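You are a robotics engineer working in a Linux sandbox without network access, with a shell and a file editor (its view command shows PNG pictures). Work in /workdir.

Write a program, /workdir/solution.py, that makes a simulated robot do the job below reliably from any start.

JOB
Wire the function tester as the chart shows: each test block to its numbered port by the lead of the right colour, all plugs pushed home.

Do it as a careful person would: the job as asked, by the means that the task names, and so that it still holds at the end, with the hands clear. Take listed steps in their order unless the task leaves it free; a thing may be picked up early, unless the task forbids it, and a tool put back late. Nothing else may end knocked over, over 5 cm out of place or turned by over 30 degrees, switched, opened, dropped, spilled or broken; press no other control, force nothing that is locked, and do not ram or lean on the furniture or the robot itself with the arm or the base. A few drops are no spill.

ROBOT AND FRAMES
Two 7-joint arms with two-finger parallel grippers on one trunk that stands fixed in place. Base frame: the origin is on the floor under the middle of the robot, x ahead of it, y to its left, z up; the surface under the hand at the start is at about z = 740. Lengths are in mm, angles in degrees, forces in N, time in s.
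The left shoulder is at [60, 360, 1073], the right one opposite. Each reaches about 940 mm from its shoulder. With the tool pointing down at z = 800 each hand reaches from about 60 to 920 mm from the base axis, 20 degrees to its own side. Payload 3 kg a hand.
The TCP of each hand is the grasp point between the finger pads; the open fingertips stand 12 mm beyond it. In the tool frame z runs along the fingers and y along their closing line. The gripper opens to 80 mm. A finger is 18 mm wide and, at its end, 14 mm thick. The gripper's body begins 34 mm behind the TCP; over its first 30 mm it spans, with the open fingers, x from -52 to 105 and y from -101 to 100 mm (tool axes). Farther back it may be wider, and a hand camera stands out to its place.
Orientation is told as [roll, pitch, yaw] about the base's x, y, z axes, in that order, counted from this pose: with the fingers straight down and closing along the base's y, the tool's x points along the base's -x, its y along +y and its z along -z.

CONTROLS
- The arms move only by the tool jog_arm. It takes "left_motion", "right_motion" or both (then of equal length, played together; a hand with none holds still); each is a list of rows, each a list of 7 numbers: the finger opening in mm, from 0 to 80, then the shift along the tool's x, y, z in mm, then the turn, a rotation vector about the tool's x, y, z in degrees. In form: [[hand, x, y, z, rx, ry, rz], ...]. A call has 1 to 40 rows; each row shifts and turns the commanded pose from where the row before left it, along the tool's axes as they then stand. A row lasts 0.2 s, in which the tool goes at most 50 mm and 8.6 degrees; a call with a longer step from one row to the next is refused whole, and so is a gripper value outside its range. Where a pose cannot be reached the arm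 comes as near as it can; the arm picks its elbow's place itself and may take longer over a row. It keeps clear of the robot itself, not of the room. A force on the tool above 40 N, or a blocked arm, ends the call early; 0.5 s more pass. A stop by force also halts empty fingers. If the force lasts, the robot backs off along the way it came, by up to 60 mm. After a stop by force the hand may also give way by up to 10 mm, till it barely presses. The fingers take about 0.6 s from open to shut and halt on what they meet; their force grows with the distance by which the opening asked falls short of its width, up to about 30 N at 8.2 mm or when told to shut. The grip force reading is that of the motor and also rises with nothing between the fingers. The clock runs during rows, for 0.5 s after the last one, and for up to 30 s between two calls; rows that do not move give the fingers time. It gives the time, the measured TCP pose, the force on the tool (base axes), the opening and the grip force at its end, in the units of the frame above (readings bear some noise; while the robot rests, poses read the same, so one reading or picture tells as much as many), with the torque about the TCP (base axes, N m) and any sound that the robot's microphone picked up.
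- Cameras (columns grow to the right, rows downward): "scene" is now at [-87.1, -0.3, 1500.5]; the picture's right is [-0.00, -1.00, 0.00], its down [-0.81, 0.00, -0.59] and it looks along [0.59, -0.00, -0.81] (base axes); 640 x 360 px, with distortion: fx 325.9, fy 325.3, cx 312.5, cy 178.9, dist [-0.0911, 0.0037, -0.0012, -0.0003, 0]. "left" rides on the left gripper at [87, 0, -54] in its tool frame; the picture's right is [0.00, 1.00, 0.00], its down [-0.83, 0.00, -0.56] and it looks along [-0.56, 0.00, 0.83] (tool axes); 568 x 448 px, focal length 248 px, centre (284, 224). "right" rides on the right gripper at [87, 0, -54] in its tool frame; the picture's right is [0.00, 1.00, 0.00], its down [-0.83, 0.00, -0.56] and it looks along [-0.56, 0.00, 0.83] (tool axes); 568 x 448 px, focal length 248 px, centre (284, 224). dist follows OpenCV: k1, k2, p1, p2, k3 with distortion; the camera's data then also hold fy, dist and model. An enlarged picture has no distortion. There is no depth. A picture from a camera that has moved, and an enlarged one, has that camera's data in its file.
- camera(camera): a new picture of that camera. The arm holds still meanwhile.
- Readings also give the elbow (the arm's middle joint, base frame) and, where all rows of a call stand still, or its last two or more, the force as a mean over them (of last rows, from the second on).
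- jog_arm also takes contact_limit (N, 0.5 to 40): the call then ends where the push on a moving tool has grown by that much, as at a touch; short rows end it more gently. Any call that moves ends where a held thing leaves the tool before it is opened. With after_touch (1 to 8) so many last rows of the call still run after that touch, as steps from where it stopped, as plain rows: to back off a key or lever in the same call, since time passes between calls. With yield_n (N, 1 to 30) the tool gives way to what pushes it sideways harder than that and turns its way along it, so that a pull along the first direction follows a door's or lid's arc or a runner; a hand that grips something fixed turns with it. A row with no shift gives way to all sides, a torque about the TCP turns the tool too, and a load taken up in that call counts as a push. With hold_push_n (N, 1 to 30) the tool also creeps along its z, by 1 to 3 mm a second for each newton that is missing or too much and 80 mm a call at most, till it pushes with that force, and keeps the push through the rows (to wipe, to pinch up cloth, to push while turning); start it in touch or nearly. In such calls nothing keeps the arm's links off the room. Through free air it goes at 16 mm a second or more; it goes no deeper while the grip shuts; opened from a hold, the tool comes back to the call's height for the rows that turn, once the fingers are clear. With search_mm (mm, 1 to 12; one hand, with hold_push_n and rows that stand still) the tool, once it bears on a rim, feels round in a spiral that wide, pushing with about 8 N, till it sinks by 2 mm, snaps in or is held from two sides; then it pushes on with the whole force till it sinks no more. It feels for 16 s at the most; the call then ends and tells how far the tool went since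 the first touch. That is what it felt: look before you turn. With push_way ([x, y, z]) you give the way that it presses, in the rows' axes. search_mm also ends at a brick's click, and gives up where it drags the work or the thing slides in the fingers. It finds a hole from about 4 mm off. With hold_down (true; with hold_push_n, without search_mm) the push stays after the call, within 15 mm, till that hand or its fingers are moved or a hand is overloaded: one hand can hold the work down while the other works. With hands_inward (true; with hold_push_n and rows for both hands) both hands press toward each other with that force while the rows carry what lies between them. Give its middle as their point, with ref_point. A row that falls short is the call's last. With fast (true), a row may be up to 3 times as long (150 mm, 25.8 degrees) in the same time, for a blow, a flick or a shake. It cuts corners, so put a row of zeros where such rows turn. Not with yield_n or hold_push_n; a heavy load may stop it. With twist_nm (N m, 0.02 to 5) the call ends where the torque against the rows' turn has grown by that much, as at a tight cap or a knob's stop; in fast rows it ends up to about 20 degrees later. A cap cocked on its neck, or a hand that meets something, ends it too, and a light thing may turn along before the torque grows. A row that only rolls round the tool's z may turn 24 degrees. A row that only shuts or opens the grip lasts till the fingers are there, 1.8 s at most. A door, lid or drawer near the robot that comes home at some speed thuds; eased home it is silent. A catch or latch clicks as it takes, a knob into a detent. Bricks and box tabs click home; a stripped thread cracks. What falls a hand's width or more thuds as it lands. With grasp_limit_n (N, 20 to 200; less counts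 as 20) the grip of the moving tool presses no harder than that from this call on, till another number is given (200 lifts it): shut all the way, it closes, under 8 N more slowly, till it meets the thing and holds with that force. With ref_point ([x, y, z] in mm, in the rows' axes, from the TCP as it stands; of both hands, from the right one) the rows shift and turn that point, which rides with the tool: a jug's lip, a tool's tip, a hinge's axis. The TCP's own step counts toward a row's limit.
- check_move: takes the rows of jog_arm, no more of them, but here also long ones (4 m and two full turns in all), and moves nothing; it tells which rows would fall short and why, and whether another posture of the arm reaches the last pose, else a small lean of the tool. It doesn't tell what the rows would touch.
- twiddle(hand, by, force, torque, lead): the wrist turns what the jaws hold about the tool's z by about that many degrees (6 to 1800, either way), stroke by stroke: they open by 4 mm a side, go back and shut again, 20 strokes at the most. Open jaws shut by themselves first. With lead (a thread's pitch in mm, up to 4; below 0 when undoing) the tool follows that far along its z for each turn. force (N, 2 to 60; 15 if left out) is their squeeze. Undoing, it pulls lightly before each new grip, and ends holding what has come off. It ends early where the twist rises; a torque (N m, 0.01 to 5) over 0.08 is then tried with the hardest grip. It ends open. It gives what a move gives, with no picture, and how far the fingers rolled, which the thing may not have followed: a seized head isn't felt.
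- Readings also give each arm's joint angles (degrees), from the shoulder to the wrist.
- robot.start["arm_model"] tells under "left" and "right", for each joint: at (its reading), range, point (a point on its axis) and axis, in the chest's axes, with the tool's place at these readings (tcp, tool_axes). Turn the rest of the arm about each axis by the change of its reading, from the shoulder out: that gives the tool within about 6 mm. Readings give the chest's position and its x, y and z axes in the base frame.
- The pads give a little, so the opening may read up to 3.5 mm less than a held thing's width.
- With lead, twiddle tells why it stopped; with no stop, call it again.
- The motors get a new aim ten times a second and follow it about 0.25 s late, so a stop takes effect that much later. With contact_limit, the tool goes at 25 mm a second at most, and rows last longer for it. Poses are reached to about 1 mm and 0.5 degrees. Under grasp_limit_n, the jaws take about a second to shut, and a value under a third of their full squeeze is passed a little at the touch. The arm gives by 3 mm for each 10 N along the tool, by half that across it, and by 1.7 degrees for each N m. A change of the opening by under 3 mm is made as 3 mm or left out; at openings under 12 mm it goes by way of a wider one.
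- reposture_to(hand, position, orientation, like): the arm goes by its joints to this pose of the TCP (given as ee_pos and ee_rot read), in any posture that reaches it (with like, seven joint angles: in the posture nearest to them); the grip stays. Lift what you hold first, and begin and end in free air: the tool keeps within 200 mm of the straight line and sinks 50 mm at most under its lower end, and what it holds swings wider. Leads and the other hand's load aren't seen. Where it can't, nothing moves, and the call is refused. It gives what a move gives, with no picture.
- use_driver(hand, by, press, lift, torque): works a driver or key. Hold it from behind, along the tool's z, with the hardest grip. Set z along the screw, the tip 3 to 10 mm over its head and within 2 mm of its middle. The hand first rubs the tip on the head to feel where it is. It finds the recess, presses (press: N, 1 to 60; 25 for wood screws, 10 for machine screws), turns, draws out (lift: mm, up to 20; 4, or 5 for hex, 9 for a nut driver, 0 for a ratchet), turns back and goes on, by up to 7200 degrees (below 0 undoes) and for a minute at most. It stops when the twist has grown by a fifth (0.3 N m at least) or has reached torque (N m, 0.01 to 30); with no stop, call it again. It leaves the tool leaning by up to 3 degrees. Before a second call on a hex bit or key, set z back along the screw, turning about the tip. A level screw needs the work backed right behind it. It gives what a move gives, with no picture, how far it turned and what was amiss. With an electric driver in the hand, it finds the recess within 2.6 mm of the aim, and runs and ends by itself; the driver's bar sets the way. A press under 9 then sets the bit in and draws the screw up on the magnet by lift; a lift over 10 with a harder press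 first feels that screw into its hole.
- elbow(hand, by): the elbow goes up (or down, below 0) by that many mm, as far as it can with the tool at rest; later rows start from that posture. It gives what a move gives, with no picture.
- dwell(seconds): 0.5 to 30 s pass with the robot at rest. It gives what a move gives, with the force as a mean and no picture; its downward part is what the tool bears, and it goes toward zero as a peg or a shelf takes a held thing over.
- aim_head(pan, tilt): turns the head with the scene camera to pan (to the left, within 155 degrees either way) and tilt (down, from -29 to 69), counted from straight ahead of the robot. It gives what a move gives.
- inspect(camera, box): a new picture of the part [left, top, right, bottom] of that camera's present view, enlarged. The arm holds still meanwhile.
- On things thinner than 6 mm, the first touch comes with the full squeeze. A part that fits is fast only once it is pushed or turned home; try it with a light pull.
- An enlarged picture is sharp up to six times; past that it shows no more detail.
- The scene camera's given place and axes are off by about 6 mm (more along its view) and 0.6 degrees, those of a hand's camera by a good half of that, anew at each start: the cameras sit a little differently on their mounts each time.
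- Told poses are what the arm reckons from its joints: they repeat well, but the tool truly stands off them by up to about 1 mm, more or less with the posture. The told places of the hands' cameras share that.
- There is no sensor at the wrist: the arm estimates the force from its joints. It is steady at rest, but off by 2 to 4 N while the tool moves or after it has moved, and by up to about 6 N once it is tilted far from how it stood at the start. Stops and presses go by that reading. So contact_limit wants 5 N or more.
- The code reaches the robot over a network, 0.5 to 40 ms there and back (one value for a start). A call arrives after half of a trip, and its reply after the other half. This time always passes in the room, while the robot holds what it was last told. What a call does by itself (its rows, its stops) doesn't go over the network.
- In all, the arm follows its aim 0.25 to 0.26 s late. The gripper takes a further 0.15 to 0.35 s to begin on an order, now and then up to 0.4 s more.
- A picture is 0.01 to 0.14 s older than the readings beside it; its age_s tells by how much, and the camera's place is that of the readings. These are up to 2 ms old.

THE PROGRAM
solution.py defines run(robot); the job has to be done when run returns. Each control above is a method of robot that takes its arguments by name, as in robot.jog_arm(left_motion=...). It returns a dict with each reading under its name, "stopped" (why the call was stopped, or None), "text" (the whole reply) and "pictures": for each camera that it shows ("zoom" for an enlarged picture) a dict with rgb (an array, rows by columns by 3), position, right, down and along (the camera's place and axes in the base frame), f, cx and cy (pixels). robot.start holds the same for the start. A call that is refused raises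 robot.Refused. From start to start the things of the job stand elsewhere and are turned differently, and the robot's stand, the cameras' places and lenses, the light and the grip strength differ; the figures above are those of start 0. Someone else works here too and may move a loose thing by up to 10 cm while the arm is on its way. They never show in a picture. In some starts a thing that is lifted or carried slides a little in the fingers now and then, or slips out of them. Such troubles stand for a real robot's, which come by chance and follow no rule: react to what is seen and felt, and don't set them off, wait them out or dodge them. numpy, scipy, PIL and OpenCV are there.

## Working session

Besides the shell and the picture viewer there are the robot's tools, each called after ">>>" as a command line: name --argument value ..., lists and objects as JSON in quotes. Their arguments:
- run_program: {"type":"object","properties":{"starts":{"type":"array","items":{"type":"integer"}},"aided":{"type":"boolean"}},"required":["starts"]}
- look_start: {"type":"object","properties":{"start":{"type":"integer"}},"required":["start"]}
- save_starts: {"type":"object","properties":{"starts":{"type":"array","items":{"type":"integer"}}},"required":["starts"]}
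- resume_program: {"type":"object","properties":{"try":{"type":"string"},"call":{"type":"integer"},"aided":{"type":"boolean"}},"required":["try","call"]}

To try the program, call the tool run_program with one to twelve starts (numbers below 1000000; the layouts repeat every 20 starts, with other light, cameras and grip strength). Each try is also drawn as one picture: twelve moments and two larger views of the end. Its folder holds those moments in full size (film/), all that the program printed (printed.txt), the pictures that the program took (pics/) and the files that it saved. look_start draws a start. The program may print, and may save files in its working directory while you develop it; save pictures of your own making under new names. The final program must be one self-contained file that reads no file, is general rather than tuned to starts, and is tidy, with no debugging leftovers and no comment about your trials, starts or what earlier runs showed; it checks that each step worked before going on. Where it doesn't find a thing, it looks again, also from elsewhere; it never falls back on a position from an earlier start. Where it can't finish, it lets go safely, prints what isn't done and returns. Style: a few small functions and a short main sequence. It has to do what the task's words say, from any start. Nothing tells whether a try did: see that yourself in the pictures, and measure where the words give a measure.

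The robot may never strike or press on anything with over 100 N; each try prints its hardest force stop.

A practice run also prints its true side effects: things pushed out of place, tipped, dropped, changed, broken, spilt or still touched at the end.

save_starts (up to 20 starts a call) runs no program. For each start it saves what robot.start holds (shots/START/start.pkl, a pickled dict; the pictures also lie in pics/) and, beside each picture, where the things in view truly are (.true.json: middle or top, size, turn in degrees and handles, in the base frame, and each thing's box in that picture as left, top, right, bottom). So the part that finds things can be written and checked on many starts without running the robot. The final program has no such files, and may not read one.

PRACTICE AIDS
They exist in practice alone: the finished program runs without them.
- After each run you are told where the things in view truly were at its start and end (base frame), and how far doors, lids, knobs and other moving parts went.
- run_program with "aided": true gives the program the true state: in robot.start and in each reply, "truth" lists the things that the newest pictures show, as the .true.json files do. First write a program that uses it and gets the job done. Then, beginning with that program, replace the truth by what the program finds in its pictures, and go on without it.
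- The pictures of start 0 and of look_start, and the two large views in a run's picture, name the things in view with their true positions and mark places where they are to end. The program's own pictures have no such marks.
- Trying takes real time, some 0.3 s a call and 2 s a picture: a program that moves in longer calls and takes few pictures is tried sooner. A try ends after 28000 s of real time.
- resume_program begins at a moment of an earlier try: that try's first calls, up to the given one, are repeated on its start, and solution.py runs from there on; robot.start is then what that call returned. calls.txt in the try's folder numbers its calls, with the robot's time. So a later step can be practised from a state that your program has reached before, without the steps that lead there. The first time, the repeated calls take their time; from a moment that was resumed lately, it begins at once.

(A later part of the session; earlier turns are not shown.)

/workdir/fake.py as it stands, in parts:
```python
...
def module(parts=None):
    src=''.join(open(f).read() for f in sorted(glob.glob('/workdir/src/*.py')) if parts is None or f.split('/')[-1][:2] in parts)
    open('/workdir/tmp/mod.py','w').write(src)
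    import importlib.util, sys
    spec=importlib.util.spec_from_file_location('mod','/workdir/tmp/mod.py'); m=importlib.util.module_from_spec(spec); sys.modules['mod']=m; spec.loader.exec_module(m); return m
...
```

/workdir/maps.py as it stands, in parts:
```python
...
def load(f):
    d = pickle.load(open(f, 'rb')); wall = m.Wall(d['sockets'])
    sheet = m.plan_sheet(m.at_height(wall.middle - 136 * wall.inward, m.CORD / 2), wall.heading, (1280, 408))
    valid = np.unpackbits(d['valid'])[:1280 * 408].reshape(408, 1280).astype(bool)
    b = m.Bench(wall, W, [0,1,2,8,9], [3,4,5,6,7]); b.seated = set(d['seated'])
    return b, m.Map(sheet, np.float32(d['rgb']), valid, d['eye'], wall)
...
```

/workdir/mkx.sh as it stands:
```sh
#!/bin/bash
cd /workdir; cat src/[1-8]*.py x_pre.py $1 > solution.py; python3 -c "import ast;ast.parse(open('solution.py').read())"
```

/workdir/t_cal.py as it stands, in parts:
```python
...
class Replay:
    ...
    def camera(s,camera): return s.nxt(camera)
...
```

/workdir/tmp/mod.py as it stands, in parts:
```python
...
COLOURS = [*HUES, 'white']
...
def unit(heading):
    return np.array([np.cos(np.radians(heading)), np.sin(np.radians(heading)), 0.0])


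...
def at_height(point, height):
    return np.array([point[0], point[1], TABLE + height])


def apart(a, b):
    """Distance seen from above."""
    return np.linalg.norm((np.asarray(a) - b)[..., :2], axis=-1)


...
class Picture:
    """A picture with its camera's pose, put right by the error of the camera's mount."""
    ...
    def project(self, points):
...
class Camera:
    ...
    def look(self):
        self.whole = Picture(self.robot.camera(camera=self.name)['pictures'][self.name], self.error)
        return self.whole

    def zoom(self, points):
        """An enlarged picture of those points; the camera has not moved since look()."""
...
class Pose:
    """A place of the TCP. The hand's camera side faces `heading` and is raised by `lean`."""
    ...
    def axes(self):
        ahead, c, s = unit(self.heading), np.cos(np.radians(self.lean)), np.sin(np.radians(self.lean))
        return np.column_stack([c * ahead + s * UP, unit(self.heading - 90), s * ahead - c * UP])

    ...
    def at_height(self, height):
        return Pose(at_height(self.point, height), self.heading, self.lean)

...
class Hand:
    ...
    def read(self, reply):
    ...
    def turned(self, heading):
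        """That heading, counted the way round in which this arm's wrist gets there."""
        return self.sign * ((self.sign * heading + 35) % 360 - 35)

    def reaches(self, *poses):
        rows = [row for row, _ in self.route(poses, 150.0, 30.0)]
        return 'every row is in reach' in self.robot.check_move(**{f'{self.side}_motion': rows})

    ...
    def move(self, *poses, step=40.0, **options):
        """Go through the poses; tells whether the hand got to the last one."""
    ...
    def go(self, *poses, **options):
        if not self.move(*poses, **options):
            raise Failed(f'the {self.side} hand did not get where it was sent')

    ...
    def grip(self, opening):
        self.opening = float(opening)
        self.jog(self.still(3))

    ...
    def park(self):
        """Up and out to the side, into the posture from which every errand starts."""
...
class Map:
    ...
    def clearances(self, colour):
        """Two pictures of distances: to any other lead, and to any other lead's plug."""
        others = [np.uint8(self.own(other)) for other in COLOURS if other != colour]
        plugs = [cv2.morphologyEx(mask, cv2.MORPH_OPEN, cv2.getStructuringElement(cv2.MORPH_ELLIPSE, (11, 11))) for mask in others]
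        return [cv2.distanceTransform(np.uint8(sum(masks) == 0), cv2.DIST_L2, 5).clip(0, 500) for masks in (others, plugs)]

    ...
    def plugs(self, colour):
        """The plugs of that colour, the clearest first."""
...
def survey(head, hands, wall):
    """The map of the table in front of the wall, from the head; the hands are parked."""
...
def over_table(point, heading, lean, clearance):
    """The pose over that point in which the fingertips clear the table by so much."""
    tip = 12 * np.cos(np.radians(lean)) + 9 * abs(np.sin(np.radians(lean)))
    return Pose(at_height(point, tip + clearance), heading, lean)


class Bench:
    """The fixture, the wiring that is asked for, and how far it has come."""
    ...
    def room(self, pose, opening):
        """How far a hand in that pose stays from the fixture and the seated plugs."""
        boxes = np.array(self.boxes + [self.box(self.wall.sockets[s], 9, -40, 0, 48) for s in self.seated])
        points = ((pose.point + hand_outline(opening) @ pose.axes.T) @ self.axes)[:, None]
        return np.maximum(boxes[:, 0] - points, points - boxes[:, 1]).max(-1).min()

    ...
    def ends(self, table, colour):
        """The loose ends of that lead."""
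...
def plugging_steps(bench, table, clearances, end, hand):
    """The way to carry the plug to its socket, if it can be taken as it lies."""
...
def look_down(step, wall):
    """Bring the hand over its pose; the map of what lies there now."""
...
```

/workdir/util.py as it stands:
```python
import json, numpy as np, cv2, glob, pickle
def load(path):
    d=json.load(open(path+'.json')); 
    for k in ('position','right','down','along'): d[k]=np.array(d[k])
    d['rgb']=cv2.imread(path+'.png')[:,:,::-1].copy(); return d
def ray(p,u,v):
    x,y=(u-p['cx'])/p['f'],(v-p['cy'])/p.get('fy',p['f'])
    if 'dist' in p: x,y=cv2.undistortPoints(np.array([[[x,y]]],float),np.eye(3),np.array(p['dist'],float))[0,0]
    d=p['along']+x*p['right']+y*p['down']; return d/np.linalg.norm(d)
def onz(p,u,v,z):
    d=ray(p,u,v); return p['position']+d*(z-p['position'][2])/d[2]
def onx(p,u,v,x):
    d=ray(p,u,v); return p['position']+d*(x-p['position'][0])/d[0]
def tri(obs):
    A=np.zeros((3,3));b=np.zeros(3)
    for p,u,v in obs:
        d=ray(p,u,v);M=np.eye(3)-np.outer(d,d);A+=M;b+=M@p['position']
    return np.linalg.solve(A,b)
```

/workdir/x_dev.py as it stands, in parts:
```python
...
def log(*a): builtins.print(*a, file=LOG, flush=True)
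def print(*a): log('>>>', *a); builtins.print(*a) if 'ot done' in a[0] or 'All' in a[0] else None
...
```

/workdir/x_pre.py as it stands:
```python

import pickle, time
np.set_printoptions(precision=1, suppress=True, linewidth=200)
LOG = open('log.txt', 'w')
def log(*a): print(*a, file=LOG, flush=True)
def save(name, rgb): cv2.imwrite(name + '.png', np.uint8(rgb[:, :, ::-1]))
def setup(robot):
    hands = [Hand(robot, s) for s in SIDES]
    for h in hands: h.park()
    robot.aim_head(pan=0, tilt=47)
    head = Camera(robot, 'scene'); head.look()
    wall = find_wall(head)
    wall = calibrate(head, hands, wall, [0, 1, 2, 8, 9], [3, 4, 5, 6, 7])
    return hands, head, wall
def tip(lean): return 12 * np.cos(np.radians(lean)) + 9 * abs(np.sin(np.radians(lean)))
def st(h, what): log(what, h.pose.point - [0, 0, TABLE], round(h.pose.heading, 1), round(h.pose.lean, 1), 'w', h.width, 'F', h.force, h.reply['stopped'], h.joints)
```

View /workdir/tmp/a.png

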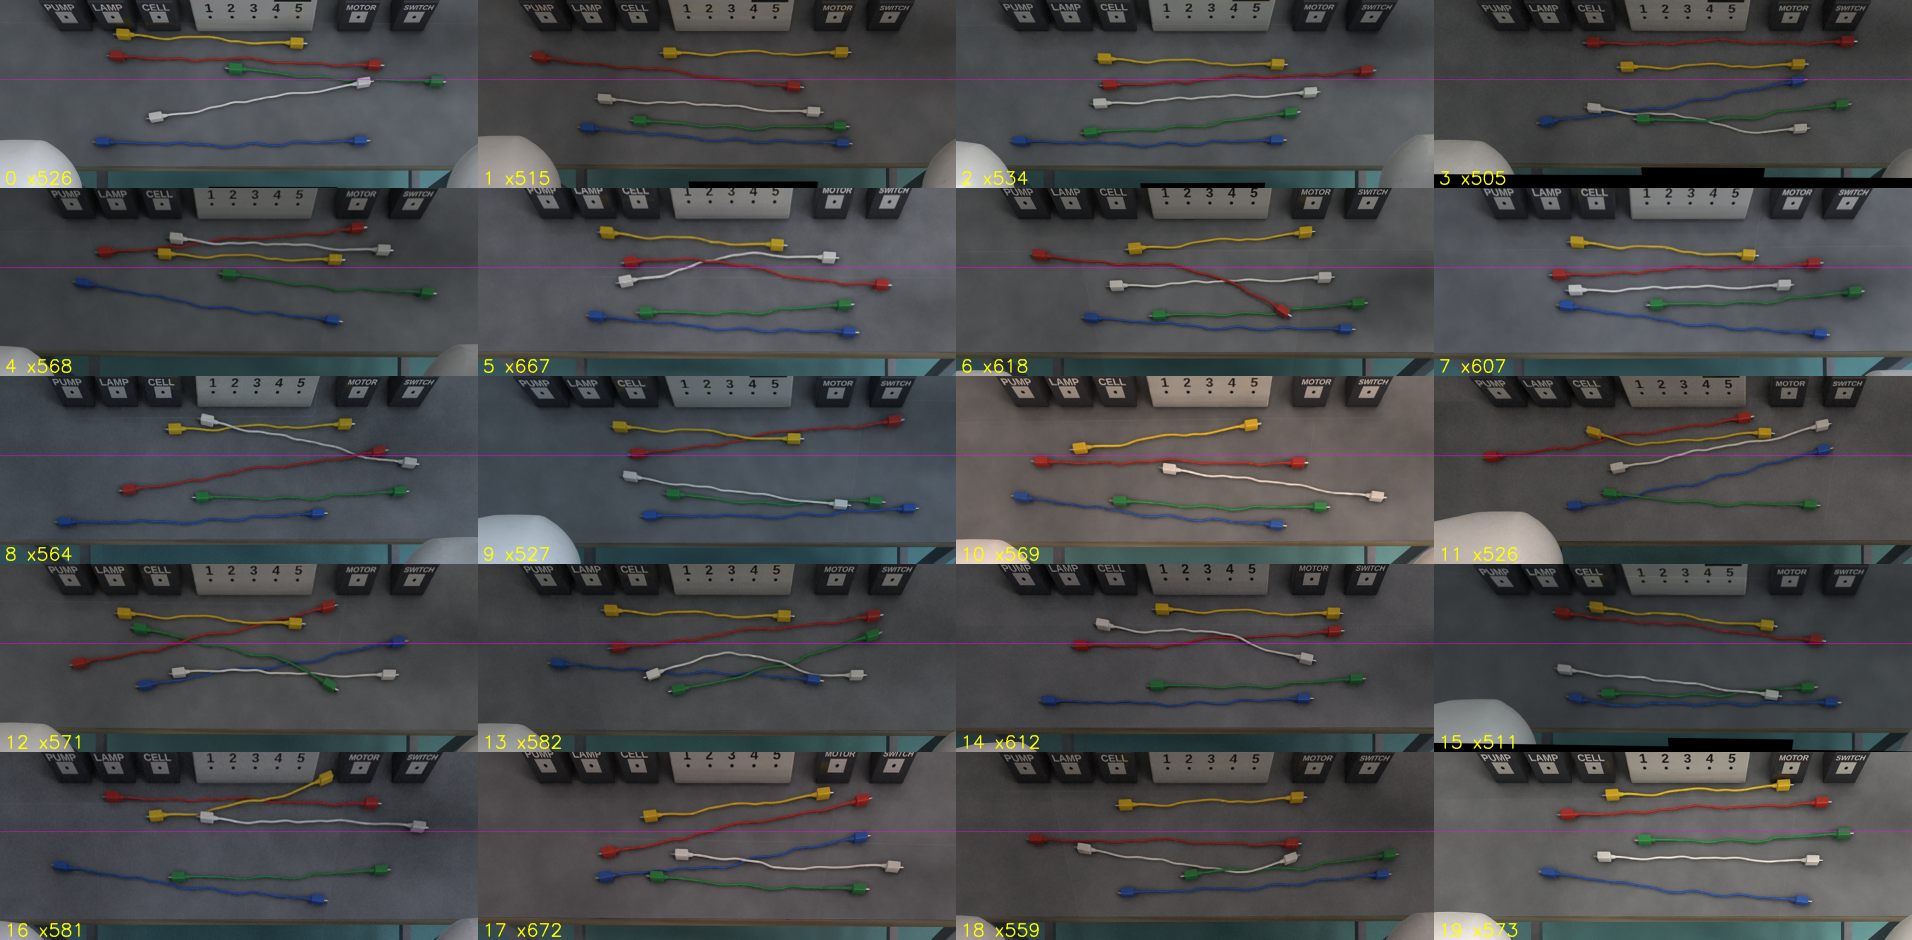

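```bash
cd /workdir && cat > x_t3.py <<'EOF'
def run(robot):
    hands, head, wall = setup(robot)
    bench = Bench(wall, {'red':[0,4],'blue':[1,6],'yellow':[2,3],'green':[5,8],'white':[7,9]}, [0, 1, 2, 8, 9], [3, 4, 5, 6, 7])
    table = survey(head, hands, wall)
    cl = {c: table.clearances(c) for c in COLOURS}
    rng = np.random.default_rng(int(wall.middle[0] * 10)); data = []
    for colour in COLOURS:
        steps = [s for e in bench.ends(table, colour) for h in hands for s in plugging_steps(bench, table, cl[colour], e, h)]
        step = next((s for s in sorted(steps, key=lambda s: s.cost) if s.hand.reaches(s.pose.at_height(150), s.pose)), None)
        if step is None: continue
        hand = step.hand
        try:
            view = look_down(step, wall)
            plug = min(view.plugs(colour), key=lambda p: apart(p.point, step.end.plug.point))
            for lean in (15, rng.uniform(-25, -5), rng.uniform(0, 10), rng.uniform(22, 35)):
                pose = over_table(plug.point - rng.uniform(0, 5) * unit(plug.heading), hand.turned(plug.heading), lean, rng.choice([1.5, 1.5, 6]) if lean < 20 else 1.5)
                if bench.room(pose, 28) < 3 or not hand.reaches(pose.at_height(60), pose): continue
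                hand.go(pose.at_height(60)); hand.go(pose, contact_limit=8); hand.grip(0)
                up = Pose(at_height(pose.point, 70), pose.heading, 15)
                hand.move(pose.at_height(50), up)
                whole = hand.camera.look()
                z = hand.camera.zoom(hand.pose.point + np.array([[a, b, c] for a in (-20, 42) for b in (-15, 15) for c in (-8, 25)]) @ hand.axes.T)
                ps = [t for t in robot.dwell(seconds=0.5).get('truth', []) if t['name'] == colour + ' plug']
                data.append(dict(colour=colour, whole=whole.data, zoom=z.data, error=hand.camera.error, point=hand.pose.point, axes=hand.axes, heading=hand.pose.heading, lean=hand.pose.lean, grip_lean=lean, truth=ps, width=hand.width, side=hand.side))
                hand.move(pose.at_height(50), pose, contact_limit=8); hand.grip(28); hand.move(pose.at_height(60))
        except Exception as e: log('fail', colour, repr(e))
        hand.grip(28); hand.park()
    pickle.dump(data, open('data.pkl', 'wb')); log(len(data))
EOF
./mkx.sh x_t3.py
```

```text
(no output)
```

>>> run_program --starts '[7,10,18,14]' --aided true

```text
start 7: the program ran to its end; ended at 257 s after 213 calls; force stops 0; side effects: none; picture: runs/016_start7/film.png
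truly, at the start (base frame, mm): red lead middle [512.0, -74.0, 743.0]; red plug middle [498.0, 201.0, 747.0], turned -87.0 degrees; red plug middle [522.0, -350.0, 747.0], turned -95.0 degrees; blue lead middle [396.0, -88.0, 743.0]; blue plug middle [430.0, 186.0, 747.0], turned -96.0 degrees; blue plug middle [367.0, -362.0, 747.0], turned -91.0 degrees; yellow lead middle [556.0, -24.0, 743.0]; yellow plug middle [568.0, 162.0, 747.0], turned -105.0 degrees; yellow plug middle [540.0, -209.0, 747.0], turned -82.0 degrees; green lead middle [443.0, -223.0, 743.0]; green plug middle [433.0, -8.0, 747.0], turned -86.0 degrees; green plug middle [458.0, -438.0, 747.0], turned -91.0 degrees; white lead middle [472.0, -59.0, 743.0]; white plug middle [464.0, 167.0, 747.0], turned -89.0 degrees; white plug middle [474.0, -285.0, 747.0], turned -82.0 degrees
truly, at the end (base frame, mm): red lead middle [512.0, -70.0, 743.0]; red plug middle [499.0, 203.0, 749.0], turned -90.0 degrees; red plug middle [522.0, -345.0, 747.0], turned -91.0 degrees; blue lead middle [398.0, -91.0, 743.0]; blue plug middle [429.0, 182.0, 747.0], turned -92.0 degrees; blue plug middle [368.0, -365.0, 747.0], turned -96.0 degrees; yellow lead middle [556.0, -24.0, 743.0]; yellow plug middle [568.0, 162.0, 747.0], turned -105.0 degrees; yellow plug middle [540.0, -209.0, 747.0], turned -82.0 degrees; green lead middle [445.0, -227.0, 743.0]; green plug middle [434.0, -11.0, 747.0], turned -88.0 degrees; green plug middle [460.0, -442.0, 747.0], turned -87.0 degrees; white lead middle [471.0, -60.0, 743.0]; white plug middle [464.0, 166.0, 747.0], turned 93.0 degrees; white plug middle [475.0, -285.0, 747.0], turned -95.0 degrees

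start 10: the program ran to its end; ended at 216 s after 181 calls; force stops 0; side effects: none; picture: runs/016_start10/film.png
truly, at the start (base frame, mm): red lead middle [453.0, 107.0, 743.0]; red plug middle [452.0, 383.0, 747.0], turned -90.0 degrees; red plug middle [449.0, -168.0, 747.0], turned -97.0 degrees; blue lead middle [343.0, 153.0, 743.0]; blue plug middle [376.0, 427.0, 747.0], turned -95.0 degrees; blue plug middle [314.0, -121.0, 747.0], turned -90.0 degrees; yellow lead middle [507.0, 117.0, 743.0]; yellow plug middle [481.0, 301.0, 747.0], turned -93.0 degrees; yellow plug middle [530.0, -67.0, 747.0], turned -70.0 degrees; green lead middle [358.0, 1.0, 743.0]; green plug middle [367.0, 216.0, 747.0], turned -92.0 degrees; green plug middle [353.0, -215.0, 747.0], turned -96.0 degrees; white lead middle [408.0, -115.0, 743.0]; white plug middle [436.0, 109.0, 747.0], turned -98.0 degrees; white plug middle [375.0, -339.0, 747.0], turned -91.0 degrees; wiring chart middle [832.0, -25.0, 906.0], turned -84.0 degrees
truly, at the end (base frame, mm): red lead middle [450.0, 104.0, 743.0]; red plug middle [452.0, 380.0, 747.0], turned -87.0 degrees; red plug middle [446.0, -171.0, 747.0], turned -95.0 degrees; blue lead middle [344.0, 157.0, 743.0]; blue plug middle [375.0, 431.0, 747.0], turned -91.0 degrees; blue plug middle [314.0, -116.0, 747.0], turned -96.0 degrees; yellow lead middle [507.0, 117.0, 743.0]; yellow plug middle [481.0, 301.0, 747.0], turned -93.0 degrees; yellow plug middle [530.0, -67.0, 747.0], turned -70.0 degrees; green lead middle [358.0, 0.0, 743.0]; green plug middle [365.0, 215.0, 747.0], turned -92.0 degrees; green plug middle [354.0, -215.0, 747.0], turned -89.0 degrees; white lead middle [408.0, -115.0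, 743.0]; white plug middle [436.0, 109.0, 747.0], turned -98.0 degrees; white plug middle [375.0, -339.0, 747.0], turned -91.0 degrees

start 18: the program ran to its end; ended at 194 s after 160 calls; force stops 0; side effects: none; picture: runs/016_start18/film.png
truly, at the start (base frame, mm): red lead middle [445.0, 71.0, 743.0]; red plug middle [447.0, 346.0, 747.0], turned -90.0 degrees; red plug middle [437.0, -205.0, 747.0], turned -99.0 degrees; blue lead middle [348.0, -125.0, 743.0]; blue plug middle [332.0, 150.0, 747.0], turned -85.0 degrees; blue plug middle [369.0, -400.0, 747.0], turned -80.0 degrees; yellow lead middle [532.0, -31.0, 743.0]; yellow plug middle [522.0, 154.0, 747.0], turned -98.0 degrees; yellow plug middle [538.0, -217.0, 747.0], turned -76.0 degrees; green lead middle [390.0, -201.0, 744.0]; green plug middle [370.0, 13.0, 748.0], turned -82.0 degrees; green plug middle [411.0, -416.0, 747.0], turned -51.0 degrees; white lead middle [397.0, 19.0, 744.0]; white plug middle [427.0, 243.0, 747.0], turned 87.0 degrees; white plug middle [404.0, -202.0, 748.0], turned -71.0 degrees; wiring chart middle [830.0, 24.0, 906.0], turned -90.0 degrees
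truly, at the end (base frame, mm): red lead middle [441.0, 75.0, 743.0]; red plug middle [444.0, 350.0, 747.0], turned -89.0 degrees; red plug middle [438.0, -201.0, 747.0], turned -94.0 degrees; blue lead middle [351.0, -129.0, 743.0]; blue plug middle [332.0, 146.0, 747.0], turned -83.0 degrees; blue plug middle [368.0, -403.0, 747.0], turned -83.0 degrees; yellow lead middle [532.0, -31.0, 743.0]; yellow plug middle [522.0, 154.0, 747.0], turned -98.0 degrees; yellow plug middle [538.0, -217.0, 747.0], turned -76.0 degrees; green lead middle [390.0, -201.0, 744.0]; green plug middle [370.0, 13.0, 748.0], turned -82.0 degrees; green plug middle [411.0, -416.0, 747.0], turned -51.0 degrees; white lead middle [397.0, 19.0, 744.0]; white plug middle [427.0, 243.0, 747.0], turned -72.0 degrees; white plug middle [404.0, -202.0, 748.0], turned -71.0 degrees

start 14: the program ran to its end; ended at 290 s after 243 calls; force stops 0; side effects: none; picture: runs/016_start14/film.png
truly, at the start (base frame, mm): red lead middle [523.0, 75.0, 743.0]; red plug middle [509.0, 350.0, 747.0], turned -89.0 degrees; red plug middle [539.0, -200.0, 747.0], turned -95.0 degrees; blue lead middle [388.0, 143.0, 743.0]; blue plug middle [388.0, 419.0, 747.0], turned -89.0 degrees; blue plug middle [392.0, -132.0, 747.0], turned -84.0 degrees; yellow lead middle [585.0, -12.0, 743.0]; yellow plug middle [587.0, 174.0, 747.0], turned -102.0 degrees; yellow plug middle [578.0, -197.0, 747.0], turned -80.0 degrees; green lead middle [425.0, -31.0, 743.0]; green plug middle [421.0, 185.0, 747.0], turned -88.0 degrees; green plug middle [435.0, -246.0, 747.0], turned -92.0 degrees; white lead middle [529.0, 79.0, 744.0]; white plug middle [554.0, 302.0, 747.0], turned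 -78.0 degrees; white plug middle [479.0, -139.0, 747.0], turned -144.0 degrees
truly, at the end (base frame, mm): red lead middle [525.0, 83.0, 743.0]; red plug middle [509.0, 358.0, 747.0], turned -88.0 degrees; red plug middle [539.0, -191.0, 747.0], turned -92.0 degrees; blue lead middle [390.0, 141.0, 743.0]; blue plug middle [387.0, 416.0, 747.0], turned -85.0 degrees; blue plug middle [391.0, -134.0, 747.0], turned -85.0 degrees; yellow lead middle [585.0, -12.0, 743.0]; yellow plug middle [587.0, 174.0, 747.0], turned -102.0 degrees; yellow plug middle [578.0, -197.0, 747.0], turned -80.0 degrees; green lead middle [426.0, -28.0, 743.0]; green plug middle [420.0, 187.0, 747.0], turned -91.0 degrees; green plug middle [435.0, -244.0, 747.0], turned -86.0 degrees; white lead middle [522.0, 80.0, 744.0]; white plug middle [553.0, 303.0, 747.0], turned -86.0 degrees; white plug middle [479.0, -141.0, 747.0], turned -83.0 degrees
```

```bash
cd /workdir && cat > held.py <<'EOF'
import pickle, glob, numpy as np, cv2
D=[]
for f in sorted(glob.glob('/workdir/runs/016_*/data.pkl')):
    for d in pickle.load(open(f,'rb')):
        if not d['truth']: continue
        t=min(d['truth'],key=lambda t:np.linalg.norm(np.array(t['centre'])-d['point'])); r=np.array(t['centre'])-d['point']; h=np.radians(d['heading'])
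        d['rel']=np.array([r@[np.cos(h),np.sin(h),0],r@[-np.sin(h),np.cos(h),0],r[2]]); d['pitch']=t['tilt']-90; d['run']=f.split('/')[-2]; D.append(d)
EOF
python3 - <<'EOF'
from held import *
print(len(D), D[0]['zoom']['rgb'].shape, D[0]['zoom']['f'])
ims=[]
for d in D[:16]+D[-8:]:
    im=cv2.resize(d['zoom']['rgb'],None,fx=0.55,fy=0.55,interpolation=cv2.INTER_AREA).copy()
    cv2.putText(im,f"p{d['pitch']} gl{d['grip_lean']:.0f} {d['rel'].round()}",(2,14),0,0.5,(255,255,0),1); ims.append(im)
cv2.imwrite('tmp/a.png',np.vstack([np.hstack(ims[i:i+6]) for i in range(0,24,6)])[:,:,::-1])
EOF
```

```text
47 (448, 568, 3) 628.0
```

View /workdir/tmp/a.png

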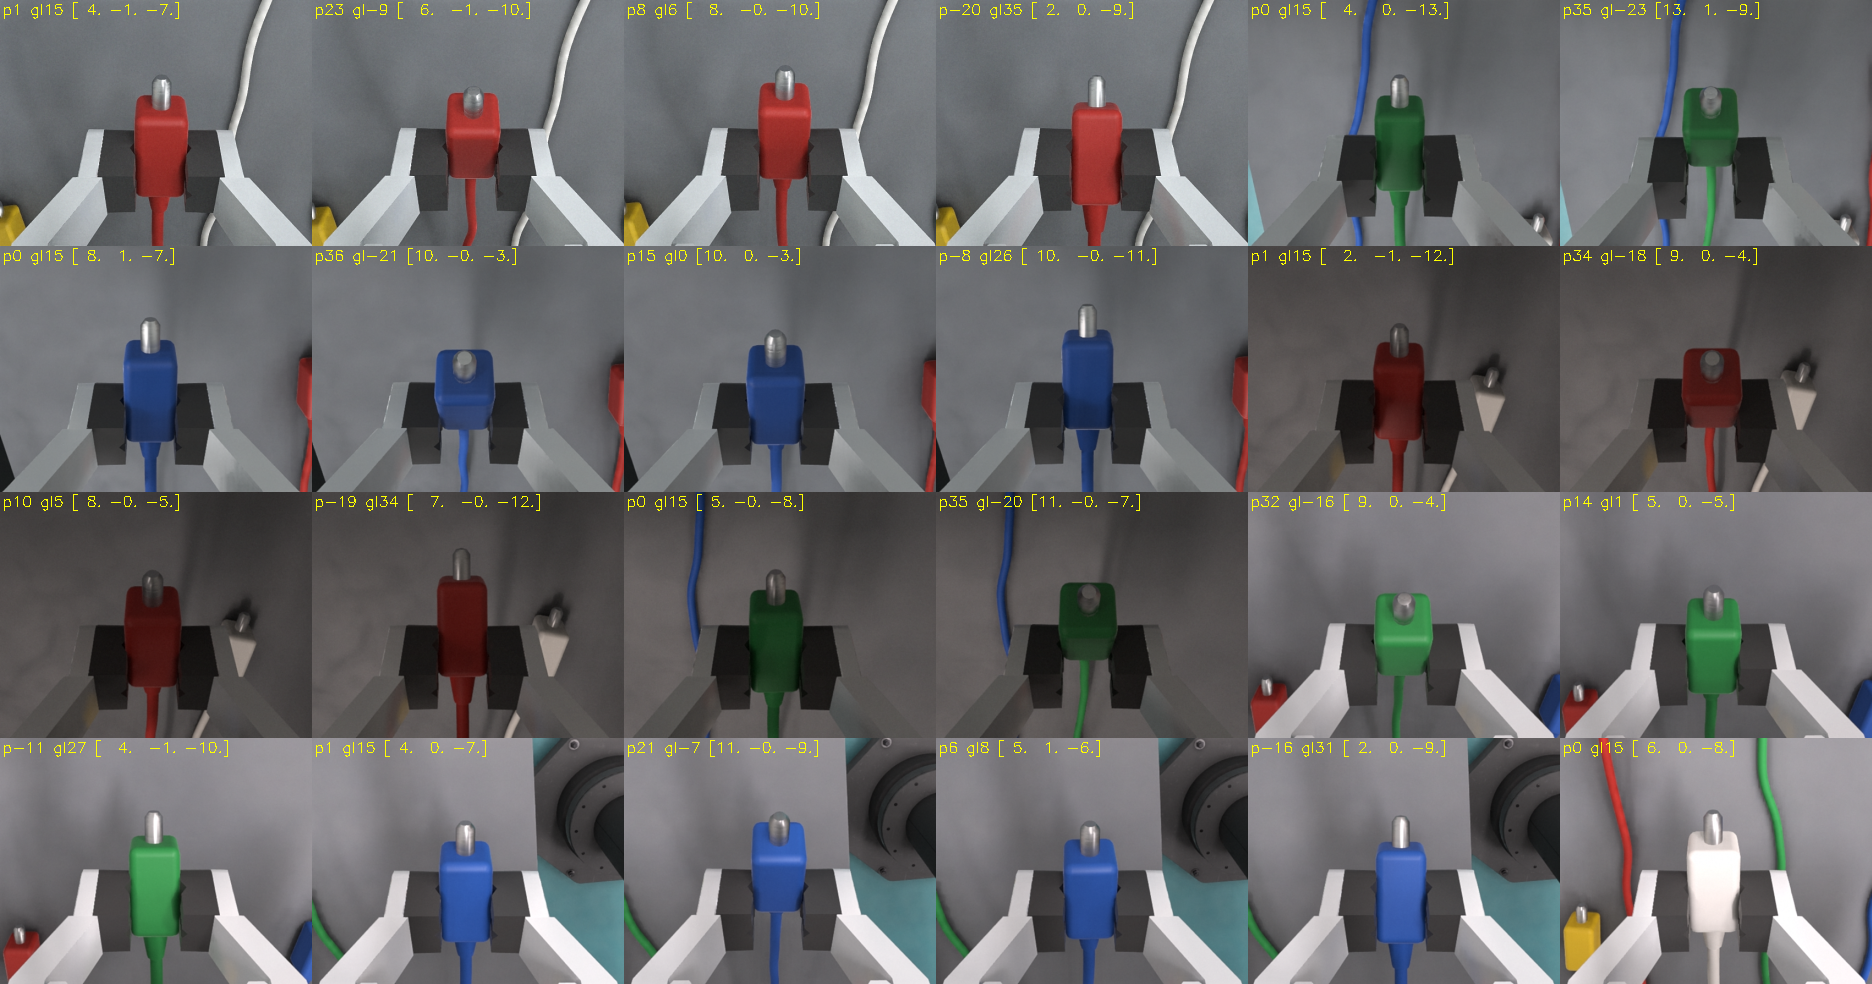

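```bash
cd /workdir && python3 - <<'EOF'
from held import *
from collections import Counter
print(Counter(d['colour'] for d in D))
S=[d for d in D if d['colour']=='white'][:8]+[D[0],D[3]]
ims=[]
for d in S:
    im=cv2.resize(d['zoom']['rgb'][90:448,190:390],None,fx=1.6,fy=1.3,interpolation=cv2.INTER_CUBIC).copy()
    cv2.putText(im,f"p{d['pitch']} {d['rel'].round()}",(2,14),0,0.5,(255,255,0),1); ims.append(im)
while len(ims)%5: ims.append(ims[0]*0)
cv2.imwrite('tmp/a.png',np.vstack([np.hstack(ims[i:i+5]) for i in range(0,len(ims),5)])[:,:,::-1])
EOF
```

```text
Counter({'red': 16, 'blue': 16, 'green': 10, 'white': 5})
```

View /workdir/tmp/a.png

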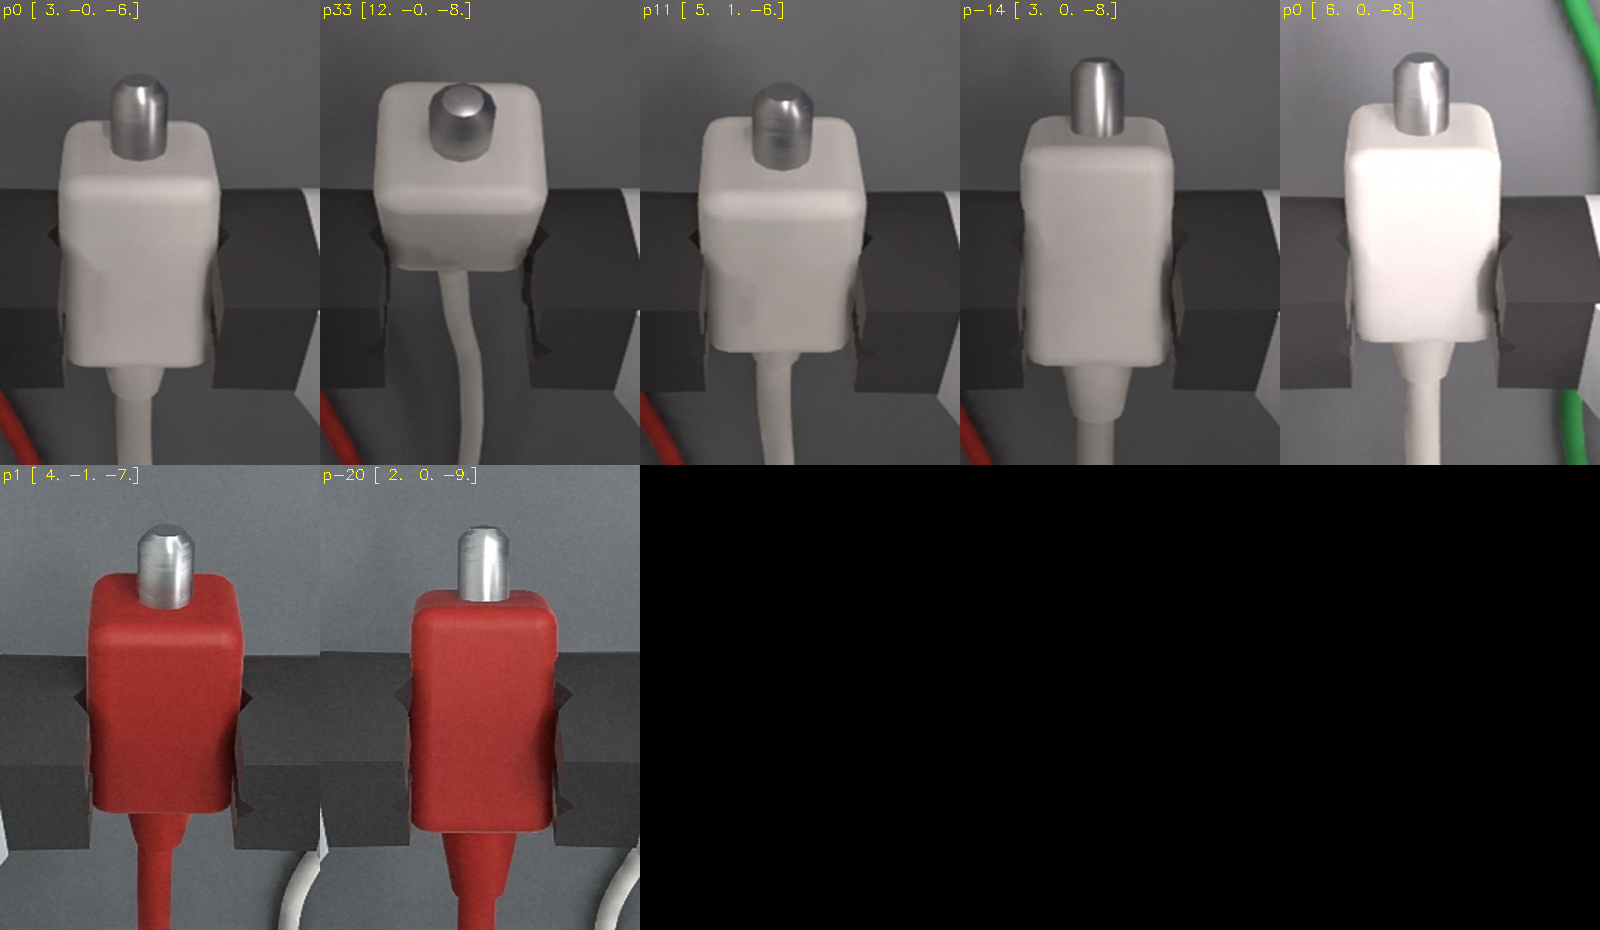

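```bash
cd /workdir && cat > t_held.py <<'EOF'
import sys, time
from held import *
from fake import module
m = module(); from scipy.optimize import minimize; from itertools import product
np.set_printoptions(precision=1, suppress=True, linewidth=200)
def ring(along, r):
    a = np.linspace(0, 2 * np.pi, 16, endpoint=False)
    return np.column_stack([np.full(16, along), r * np.cos(a), r * np.sin(a)])
def parts(L=13.5, H=7.5, R=2.0, rp=2.6, rb0=4.6, rb1=2.9, bl=11, rc=2.3):
    ball = np.array([p for p in product((-1, -0.5, 0, 0.5, 1), repeat=3) if max(map(abs, p)) == 1]); ball = ball / np.linalg.norm(ball, axis=1)[:, None]
    body = np.vstack([c * np.array([L - R, H - R, H - R]) + R * ball[(ball * c >= 0).all(1)] for c in product((-1, 1), repeat=3)])
    return [(body, 255), (np.vstack([ring(-L, rb0), ring(-L - bl, rb1)]), 255), (np.vstack([ring(-L, rc), ring(-70, rc)]), 255), (np.vstack([ring(L, rp), ring(L + 9, rp)]), 0)]
def evid(d):
    rgb = cv2.GaussianBlur(np.float32(d['zoom']['rgb']), (0, 0), 1)
    v = rgb.min(-1) if d['colour'] == 'white' else np.ptp(rgb, axis=-1)
    pic = m.Picture(d['zoom'], d['error']); u0, v0 = pic.project(d['point'] + 10 * m.unit(d['heading'])).astype(int)
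    own, ground = np.median(v[v0 - 25:v0 + 25, u0 - 25:u0 + 25]), np.median(v[:120])
    e = np.clip(4 * ((v - ground) / (own - ground) - 0.45), -1, 1)
    e[int(pic.project(d['point'] - 26 * m.unit(d['heading']) - 8 * m.UP)[1]):] = 0
    return pic, e
def fit(d, P, starts=(-25, 0, 20), show=False):
    pic, e = d.setdefault('ev', evid(d)); frame = np.array([m.unit(d['heading']), m.unit(d['heading'] + 90), m.UP])
    def draw(x):
        c, s = np.cos(np.radians(x[3])), np.sin(np.radians(x[3])); im = np.zeros(e.shape, np.uint8)
        for pts, val in P:
            px = pic.project(d['point'] + (x[:3] + pts @ np.array([[c, 0, s], [0, 1, 0], [-s, 0, c]])) @ frame) - 0.5
            cv2.fillConvexPoly(im, cv2.convexHull(np.int32(16 * px)), val, cv2.LINE_AA, 4)
        return im
    f = lambda x: -np.vdot(np.float32(draw(x)), e) / 255
    best = min((minimize(f, x0, method='Nelder-Mead', options={'initial_simplex': x0 + np.vstack([np.zeros(4), np.diag([3, 1.5, 3, 10])]), 'xatol': 0.1, 'fatol': 3}) for x0 in (np.array([6., 0, -8, p]) for p in starts)), key=lambda r: r.fun)
    if show: return best.x, draw(best.x), e
    return best.x, -best.fun / draw(best.x)[:int(np.flatnonzero(e.any(1))[-1])].sum() * 255
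if __name__ == '__main__':
    P = parts(); E = []; t = time.time()
    for d in D:
        x, q = fit(d, P); err = x - [*d['rel'], d['pitch']]; E.append(err)
        print(d['run'][9:], d['side'][0], d['colour'][:3], d['pitch'], err, round(q, 2), end=' | ')
    E = np.array(E); print('\n', E.mean(0), E.std(0), (time.time() - t) / len(D))
EOF
python3 t_held.py
```

```text
10 r red 1 [-0.7 -1.1 -4.4 -2.3] 0.88 | 10 r red 23 [-1.4 -1.1 -2.6 -2.8] 0.87 | 10 r red 8 [-1.3 -1.1 -3.4 -1.8] 0.88 | 10 r red -20 [-2.6 -1.7 -5.6 -2.5] 0.9 | 10 l gre 0 [-2.9  0.8 -3.6 -2.4] 0.88 | 10 l gre 35 [-4.3  0.1 -3.3 -2.9] 0.89 | 10 l blu 0 [-3.7  0.6 -3.5 -1. ] 0.84 | 10 l blu 36 [-3.   1.2 -1.8 -1.6] 0.91 | 10 l blu 15 [-3.2  0.9 -1.4 -1.3] 0.88 | 10 l blu -8 [-3.4  1.2 -3.8 -0.8] 0.88 | 14 l red 1 [-2.6  1.1 -3.2 -4.1] 0.88 | 14 l red 34 [-1.8  0.2 -1.4 -1.9] 0.91 | 14 l red 10 [-2.4  0.5 -2.  -2.7] 0.89 | 14 l red -19 [-2.3  0.8 -3.3 -3. ] 0.9 | 14 l gre 0 [-3.7  0.6 -3.8 -2. ] 0.84 | 14 l gre 35 [-2.3  0.8 -2.  -1.6] 0.93 | 14 l gre 16 [-2.5  0.2 -2.  -1.3] 0.86 | 14 l gre -10 [-4.9  0.2 -5.  -2.6] 0.86 | 14 r blu 0 [-1.4 -0.1 -3.3 -2.3] 0.89 | 14 r blu 28 [-0.9 -0.3 -2.7 -5. ] 0.87 | 14 r blu 7 [-0.8 -0.3 -2.8 -2.6] 0.9 | 14 r blu -17 [-0.9  0.1 -3.1 -1.9] 0.92 | 14 r whi 0 [-2.6 -0.3 -5.5 -0.3] 0.82 | 14 r whi 33 [-0.6 -0.1 -1.7 -0.4] 0.83 | 14 r whi 11 [-0.9 -0.6 -2.7 -1. ] 0.77 | 14 r whi -14 [-5.3 -0.9 -7.7  0.3] 0.83 | 18 l red 0 [-1.4  2.1 -1.7 -2.4] 0.86 | 18 l red 40 [-1.5  2.1 -0.1 -0.2] 0.92 | 18 l red 6 [-1.5  2.  -1.3 -1.3] 0.88 | 18 l red -18 [-2.4  2.  -2.6 -2.8] 0.9 | 18 r blu 0 [-2.6 -1.8 -3.  -1.5] 0.89 | 18 r blu 22 [-2.1 -1.7 -2.  -1.2] 0.84 | 18 r blu 12 [-2.2 -1.9 -2.7 -2.9] 0.9 | 18 r blu -19 [-3.  -1.5 -3.4 -1.9] 0.9 | 7 l red 1 [-1.  -1.3 -4.2 -4.6] 0.88 | 7 l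 red 39 [-0.  -1.7 -3.1 -0.4] 0.92 | 7 l red 8 [-1.3 -1.5 -4.9 -2.4] 0.87 | 7 l red -22 [-2.  -1.3 -4.5 -2.9] 0.91 | 7 r gre 1 [-3.6 -0.1 -5.3 -1.5] 0.86 | 7 r gre 32 [-2.8 -0.4 -3.3  0.4] 0.8 | 7 r gre 14 [-3.4 -0.2 -3.4 -1.1] 0.86 | 7 r gre -11 [-4.1  0.6 -4.5 -1.3] 0.87 | 7 r blu 1 [-3.  -0.2 -3.6 -2. ] 0.91 | 7 r blu 21 [-2.5  0.  -2.7 -1.4] 0.87 | 7 r blu 6 [-2.7 -0.9 -3.4 -2.6] 0.9 | 7 r blu -16 [-2.6  0.1 -3.9 -0.7] 0.92 | 7 r whi 0 [-5.4 -0.7 -9.1  2.5] 0.69 | 
 [-2.4 -0.1 -3.4 -1.8] [1.2 1.1 1.6 1.3] 0.08743066990629156
```

```bash
cd /workdir && cat > stops.py <<'EOF'
import sys,re
for d in sys.argv[1:]:
    for s in open(f'/workdir/runs/{d}/log.txt').read().split('STEP ')[1:]:
        L=s.split('\n'); h=re.sub(r'\s+',' ',L[0]).split()
        if 'did not get' in s or 'not hold' in s:
            k=[i for i,l in enumerate(L) if 'stopped' in l or '>>>' in l or (' w ' in l and 'not hold' in s and re.search(r's . 3  \[',l))]
            l=L[k[0]] if '>>>' not in L[k[0]] else L[k[0]-1]
            l=re.sub(r'\s+',' ',l); l=re.sub(r'\] \[[-\d ]*\]',']',l).replace("{'contact_limit': 7}",'').split('stopped')[0]
            print(d[9:],h[0],h[1][:3],h[2][:3],'gap',h[-2],'op',h[8],'hold' if 'not hold' in s else '',l.split('s ',1)[1][:95])
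EOF
python3 stops.py 015_start{2,7,0,4,12}
```

```text
2 2 lay yel gap 66 op 68  l 3  [456.7 105.9 13.8] 153 -9 w 68.1 F [-0.8 -1.5 -0.1] 
2 8 plu yel gap 135 op 28  r 3  [385.7 -18.5 17.8] -70 15 w 28.3 F [0.7 0.1 3. ] 
2 18 lay blu gap 240 op 20  r 6 [281. 298. 85.3] -93 0 w 20.5 F [1. 0.6 1.7] 
2 19 lay blu gap 239 op 20  r 7 [282.5 319.4 84.8] -92 0 w 20.5 F [0.9 0.7 1.9] 
2 24 lay blu gap 222 op 20 hold l 3 [303. 272.5 12.9] 53 0 w 0.0 F [2.3 0. 0. ] 
2 28 lay blu gap 213 op 20 hold r 3 [304.6 305.8 12.1] -126 0 w 0.0 F [-1.1 1.8 0.5] 
2 29 lay blu gap 221 op 20  r 5  [303.1 271.1 110.9] -81 0 w 2.8 F [ 2.4 -1.2 0.4] 
2 30 lay blu gap 240 op 20  r 5  [322.9 309. 106.4] -90 0 w 3.0 F [ 1.2 -3.9 0.6] 
7 5 plu red gap 125 op 28  l 15 [495.4 87.9 84.7] 86 15 w 28.1 F [ 0.4 -1.2 -0.6] 
7 7 plu red gap 145 op 28 hold l 3 [476.1 76.1 20.2] 9 15 w 19.8 F [ 0.2 -1.5 2. ] HELD r 5.0 0.1 -9.2 t90
7 8 plu red gap 145 op 28 hold l 3 [477.3 77.7 20. ] 8 15 w 19.4 F [ 1.2 -1.9 1.5] HELD r 3.7 -0.2 -9.0 t90
7 9 lay red gap 180 op 20  l 3  [443.1 77. 16.4] -13 0 w 19.4 F [ 1.4 -2.6 2.9] 
7 13 lay yel gap 80 op 68  l 3  [545.9 6.1 17.3] 136 -9 w 68.0 F [ 0.7 -1.4 -0.7] 
7 14 lay yel gap 93 op 43  l 10  [450.1 -30.5 129.2] 98 0 w 2.9 F [ 1.5 0.4 -1.6] 
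7 15 lay yel gap 69 op 33  l 3  [554.6 61.5 14.7] 172 -9 w 32.8 F [-0.5 -1.4 3.2] 
7 17 lay yel gap 96 op 33 hold l 3 [522.3 8.8 12.7] 161 0 w 0.0 F [ 1.7 -2.6 0.1] 
7 18 lay yel gap 59 op 53  l 3  [557.8 -25.6 31.8] 151 -9 w 52.9 F [ 3.2 -1.4 3.4] 
7 32 plu whi gap 147 op 28  r 3  [ 476.3 -262.5 17.8] -90 15 w 28.1 F [ 0.7 -0.6 1.3] 
7 33 plu whi gap 147 op 28  r 3  [ 475.8 -262.5 17.7] -90 15 w 28.1 F [ 1.9 -0.1 1.6] 
7 35 lay red gap 189 op 20  r 7  [ 428. -232.5 97.6] 9 0 w 3.2 F [ 3. 3.6 -0.9] 
0 1 lay red gap 59 op 68  r 5 [461.8 242.5 94.8] -154 -9 w 68.0 F [-2.8 -0.2 -2. ] 
0 12 plu yel gap 150 op 28 hold l 3 [367.1 215.7 19.5] 134 15 w 20.5 F [-0.2 -0.7 -0.3] HELD y 4.5 -0.1 -2.5 t55
0 13 plu yel gap 152 op 28 hold l 3 [365. 214.2 19.7] 130 15 w 20.6 F [ 0.2 0. -2.2] HELD y 4.8 -0.2 -2.7 t52
0 16 lay yel gap 197 op 20  l 6  [338.2 214.7 136.5] 92 0 w 2.5 F [ 2.8 -2.2 -1.4] 
0 22 lay gre gap 216 op 53  r 13  [313. -95. 120.7] -35 0 w 2.8 F [ 1.1 -2.2 -3. ] 
0 25 lay gre gap 263 op 68  r 3  [258.1 -90.2 12.3] -2 0 w 68.0 F [0.5 0.1 0.1] 
0 26 lay gre gap 262 op 68  r 3  [257.3 -90.3 12.6] -3 0 w 68.0 F [-1. -1.5 0.2] 
0 27 lay gre gap 221 op 33  r 12  [312.9 -91.3 117.2] -27 0 w 2.8 F [ 3.6 -2.3 -2.9] 
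0 29 lay gre gap 255 op 68  r 6 [ 265.6 -113.5 68. ] -4 0 w 80.0 F [-0.9 0. -1.5] 
0 30 plu gre gap 256 op 28 hold l 3 [262.2 13.2 20.4] 49 15 w 19.7 F [ 0.8 -0.1 -2. ] HELD g 8.9 0.1 -9.4 t90
0 31 plu gre gap 257 op 28 hold l 3 [261.3 14.6 20.2] 50 15 w 19.5 F [-1.1 0.3 -1.2] HELD g 8.6 -0.2 -9.2 t90
0 33 plu gre gap 219 op 28 hold l 3 [300.3 16.7 20.3] 42 15 w 18.6 F [-0.8 0.4 -1.2] HELD g 7.8 0.1 -10.3 t89
0 43 lay yel gap 128 op 68  l 3  [394.2 253.8 27.3] 143 0 w 68.1 F [-2.1 -0.8 -0.4] 
4 8 lay red gap 134 op 68  l 3  [439.1 272.2 15.7] 162 0 w 67.6 F [-2.1 0. 1.6] 
4 9 lay red gap 134 op 68  l 3  [439.4 273.2 15.8] 162 0 w 67.9 F [-1.1 0.8 3.7] 
12 5 plu red gap 174 op 28 hold l 3 [399.8 326.2 20. ] 96 15 w 19.6 F [ 1.6 -0.6 -0.2] HELD r 5.9 0.2 -8.0 t95
```

```bash
cd /workdir && python3 - <<'EOF'
from t_held import *
for kw in (dict(H=7.2,L=13.2),dict(H=7.15,L=13.2,R=1.5),dict(H=7.15,L=13.0,R=2,rp=2.5,rb0=4.4,rb1=2.7),dict(H=7.2,L=13.0,R=1.2,rb0=4.4,rb1=2.7,rc=2.2), dict(H=7.1,L=12.9,R=1.5,rp=2.4,rb0=4.3,rb1=2.7,bl=10.5,rc=2.1)):
    P=parts(**kw); E=np.array([fit(d,P)[0]-[*d['rel'],d['pitch']] for d in D]); w=np.array([d['colour']=='white' for d in D])
    print(kw,E[~w].mean(0),E[~w].std(0),E[w].mean(0),E[w].std(0))
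ims=[]
for d in [D[0],D[3]]+[d for d in D if d['colour']=='white']:
    x,im,e=fit(d,P,show=True); ims.append(np.dstack([im,np.uint8((e+1)*127),np.uint8((e+1)*127)])[100:,190:390])
cv2.imwrite('tmp/a.png',np.hstack(ims)[:,:,::-1])
EOF
```

```text
{'H': 7.2, 'L': 13.2} [ 0.   0.   0.  -1.1] [1.1 1.1 1.1 1.2] [-0.4 -0.4 -2.2  1.1] [1.8 0.3 2.5 1.8]
{'H': 7.15, 'L': 13.2, 'R': 1.5} [-0.4  0.  -0.5 -1.3] [1.1 1.1 1.  1.1] [-0.9 -0.4 -2.7  1.1] [1.7 0.3 2.4 2.1]
{'H': 7.15, 'L': 13.0, 'R': 2, 'rp': 2.5, 'rb0': 4.4, 'rb1': 2.7} [ 0.7  0.   0.9 -1.6] [1.1 1.1 1.  1.1] [ 0.3 -0.4 -1.3  0.7] [1.8 0.3 2.5 1.5]
{'H': 7.2, 'L': 13.0, 'R': 1.2, 'rb0': 4.4, 'rb1': 2.7, 'rc': 2.2} [-0.8 -0.  -1.1 -2.6] [1.1 1.1 1.  1.3] [-1.3 -0.4 -3.3 -0.1] [1.7 0.3 2.2 1.7]
{'H': 7.1, 'L': 12.9, 'R': 1.5, 'rp': 2.4, 'rb0': 4.3, 'rb1': 2.7, 'bl': 10.5, 'rc': 2.1} [ 0.5  0.   0.7 -1.9] [1.1 1.1 0.9 1.1] [-0.2 -0.4 -1.7  0.2] [1.7 0.3 2.4 1.7]
```

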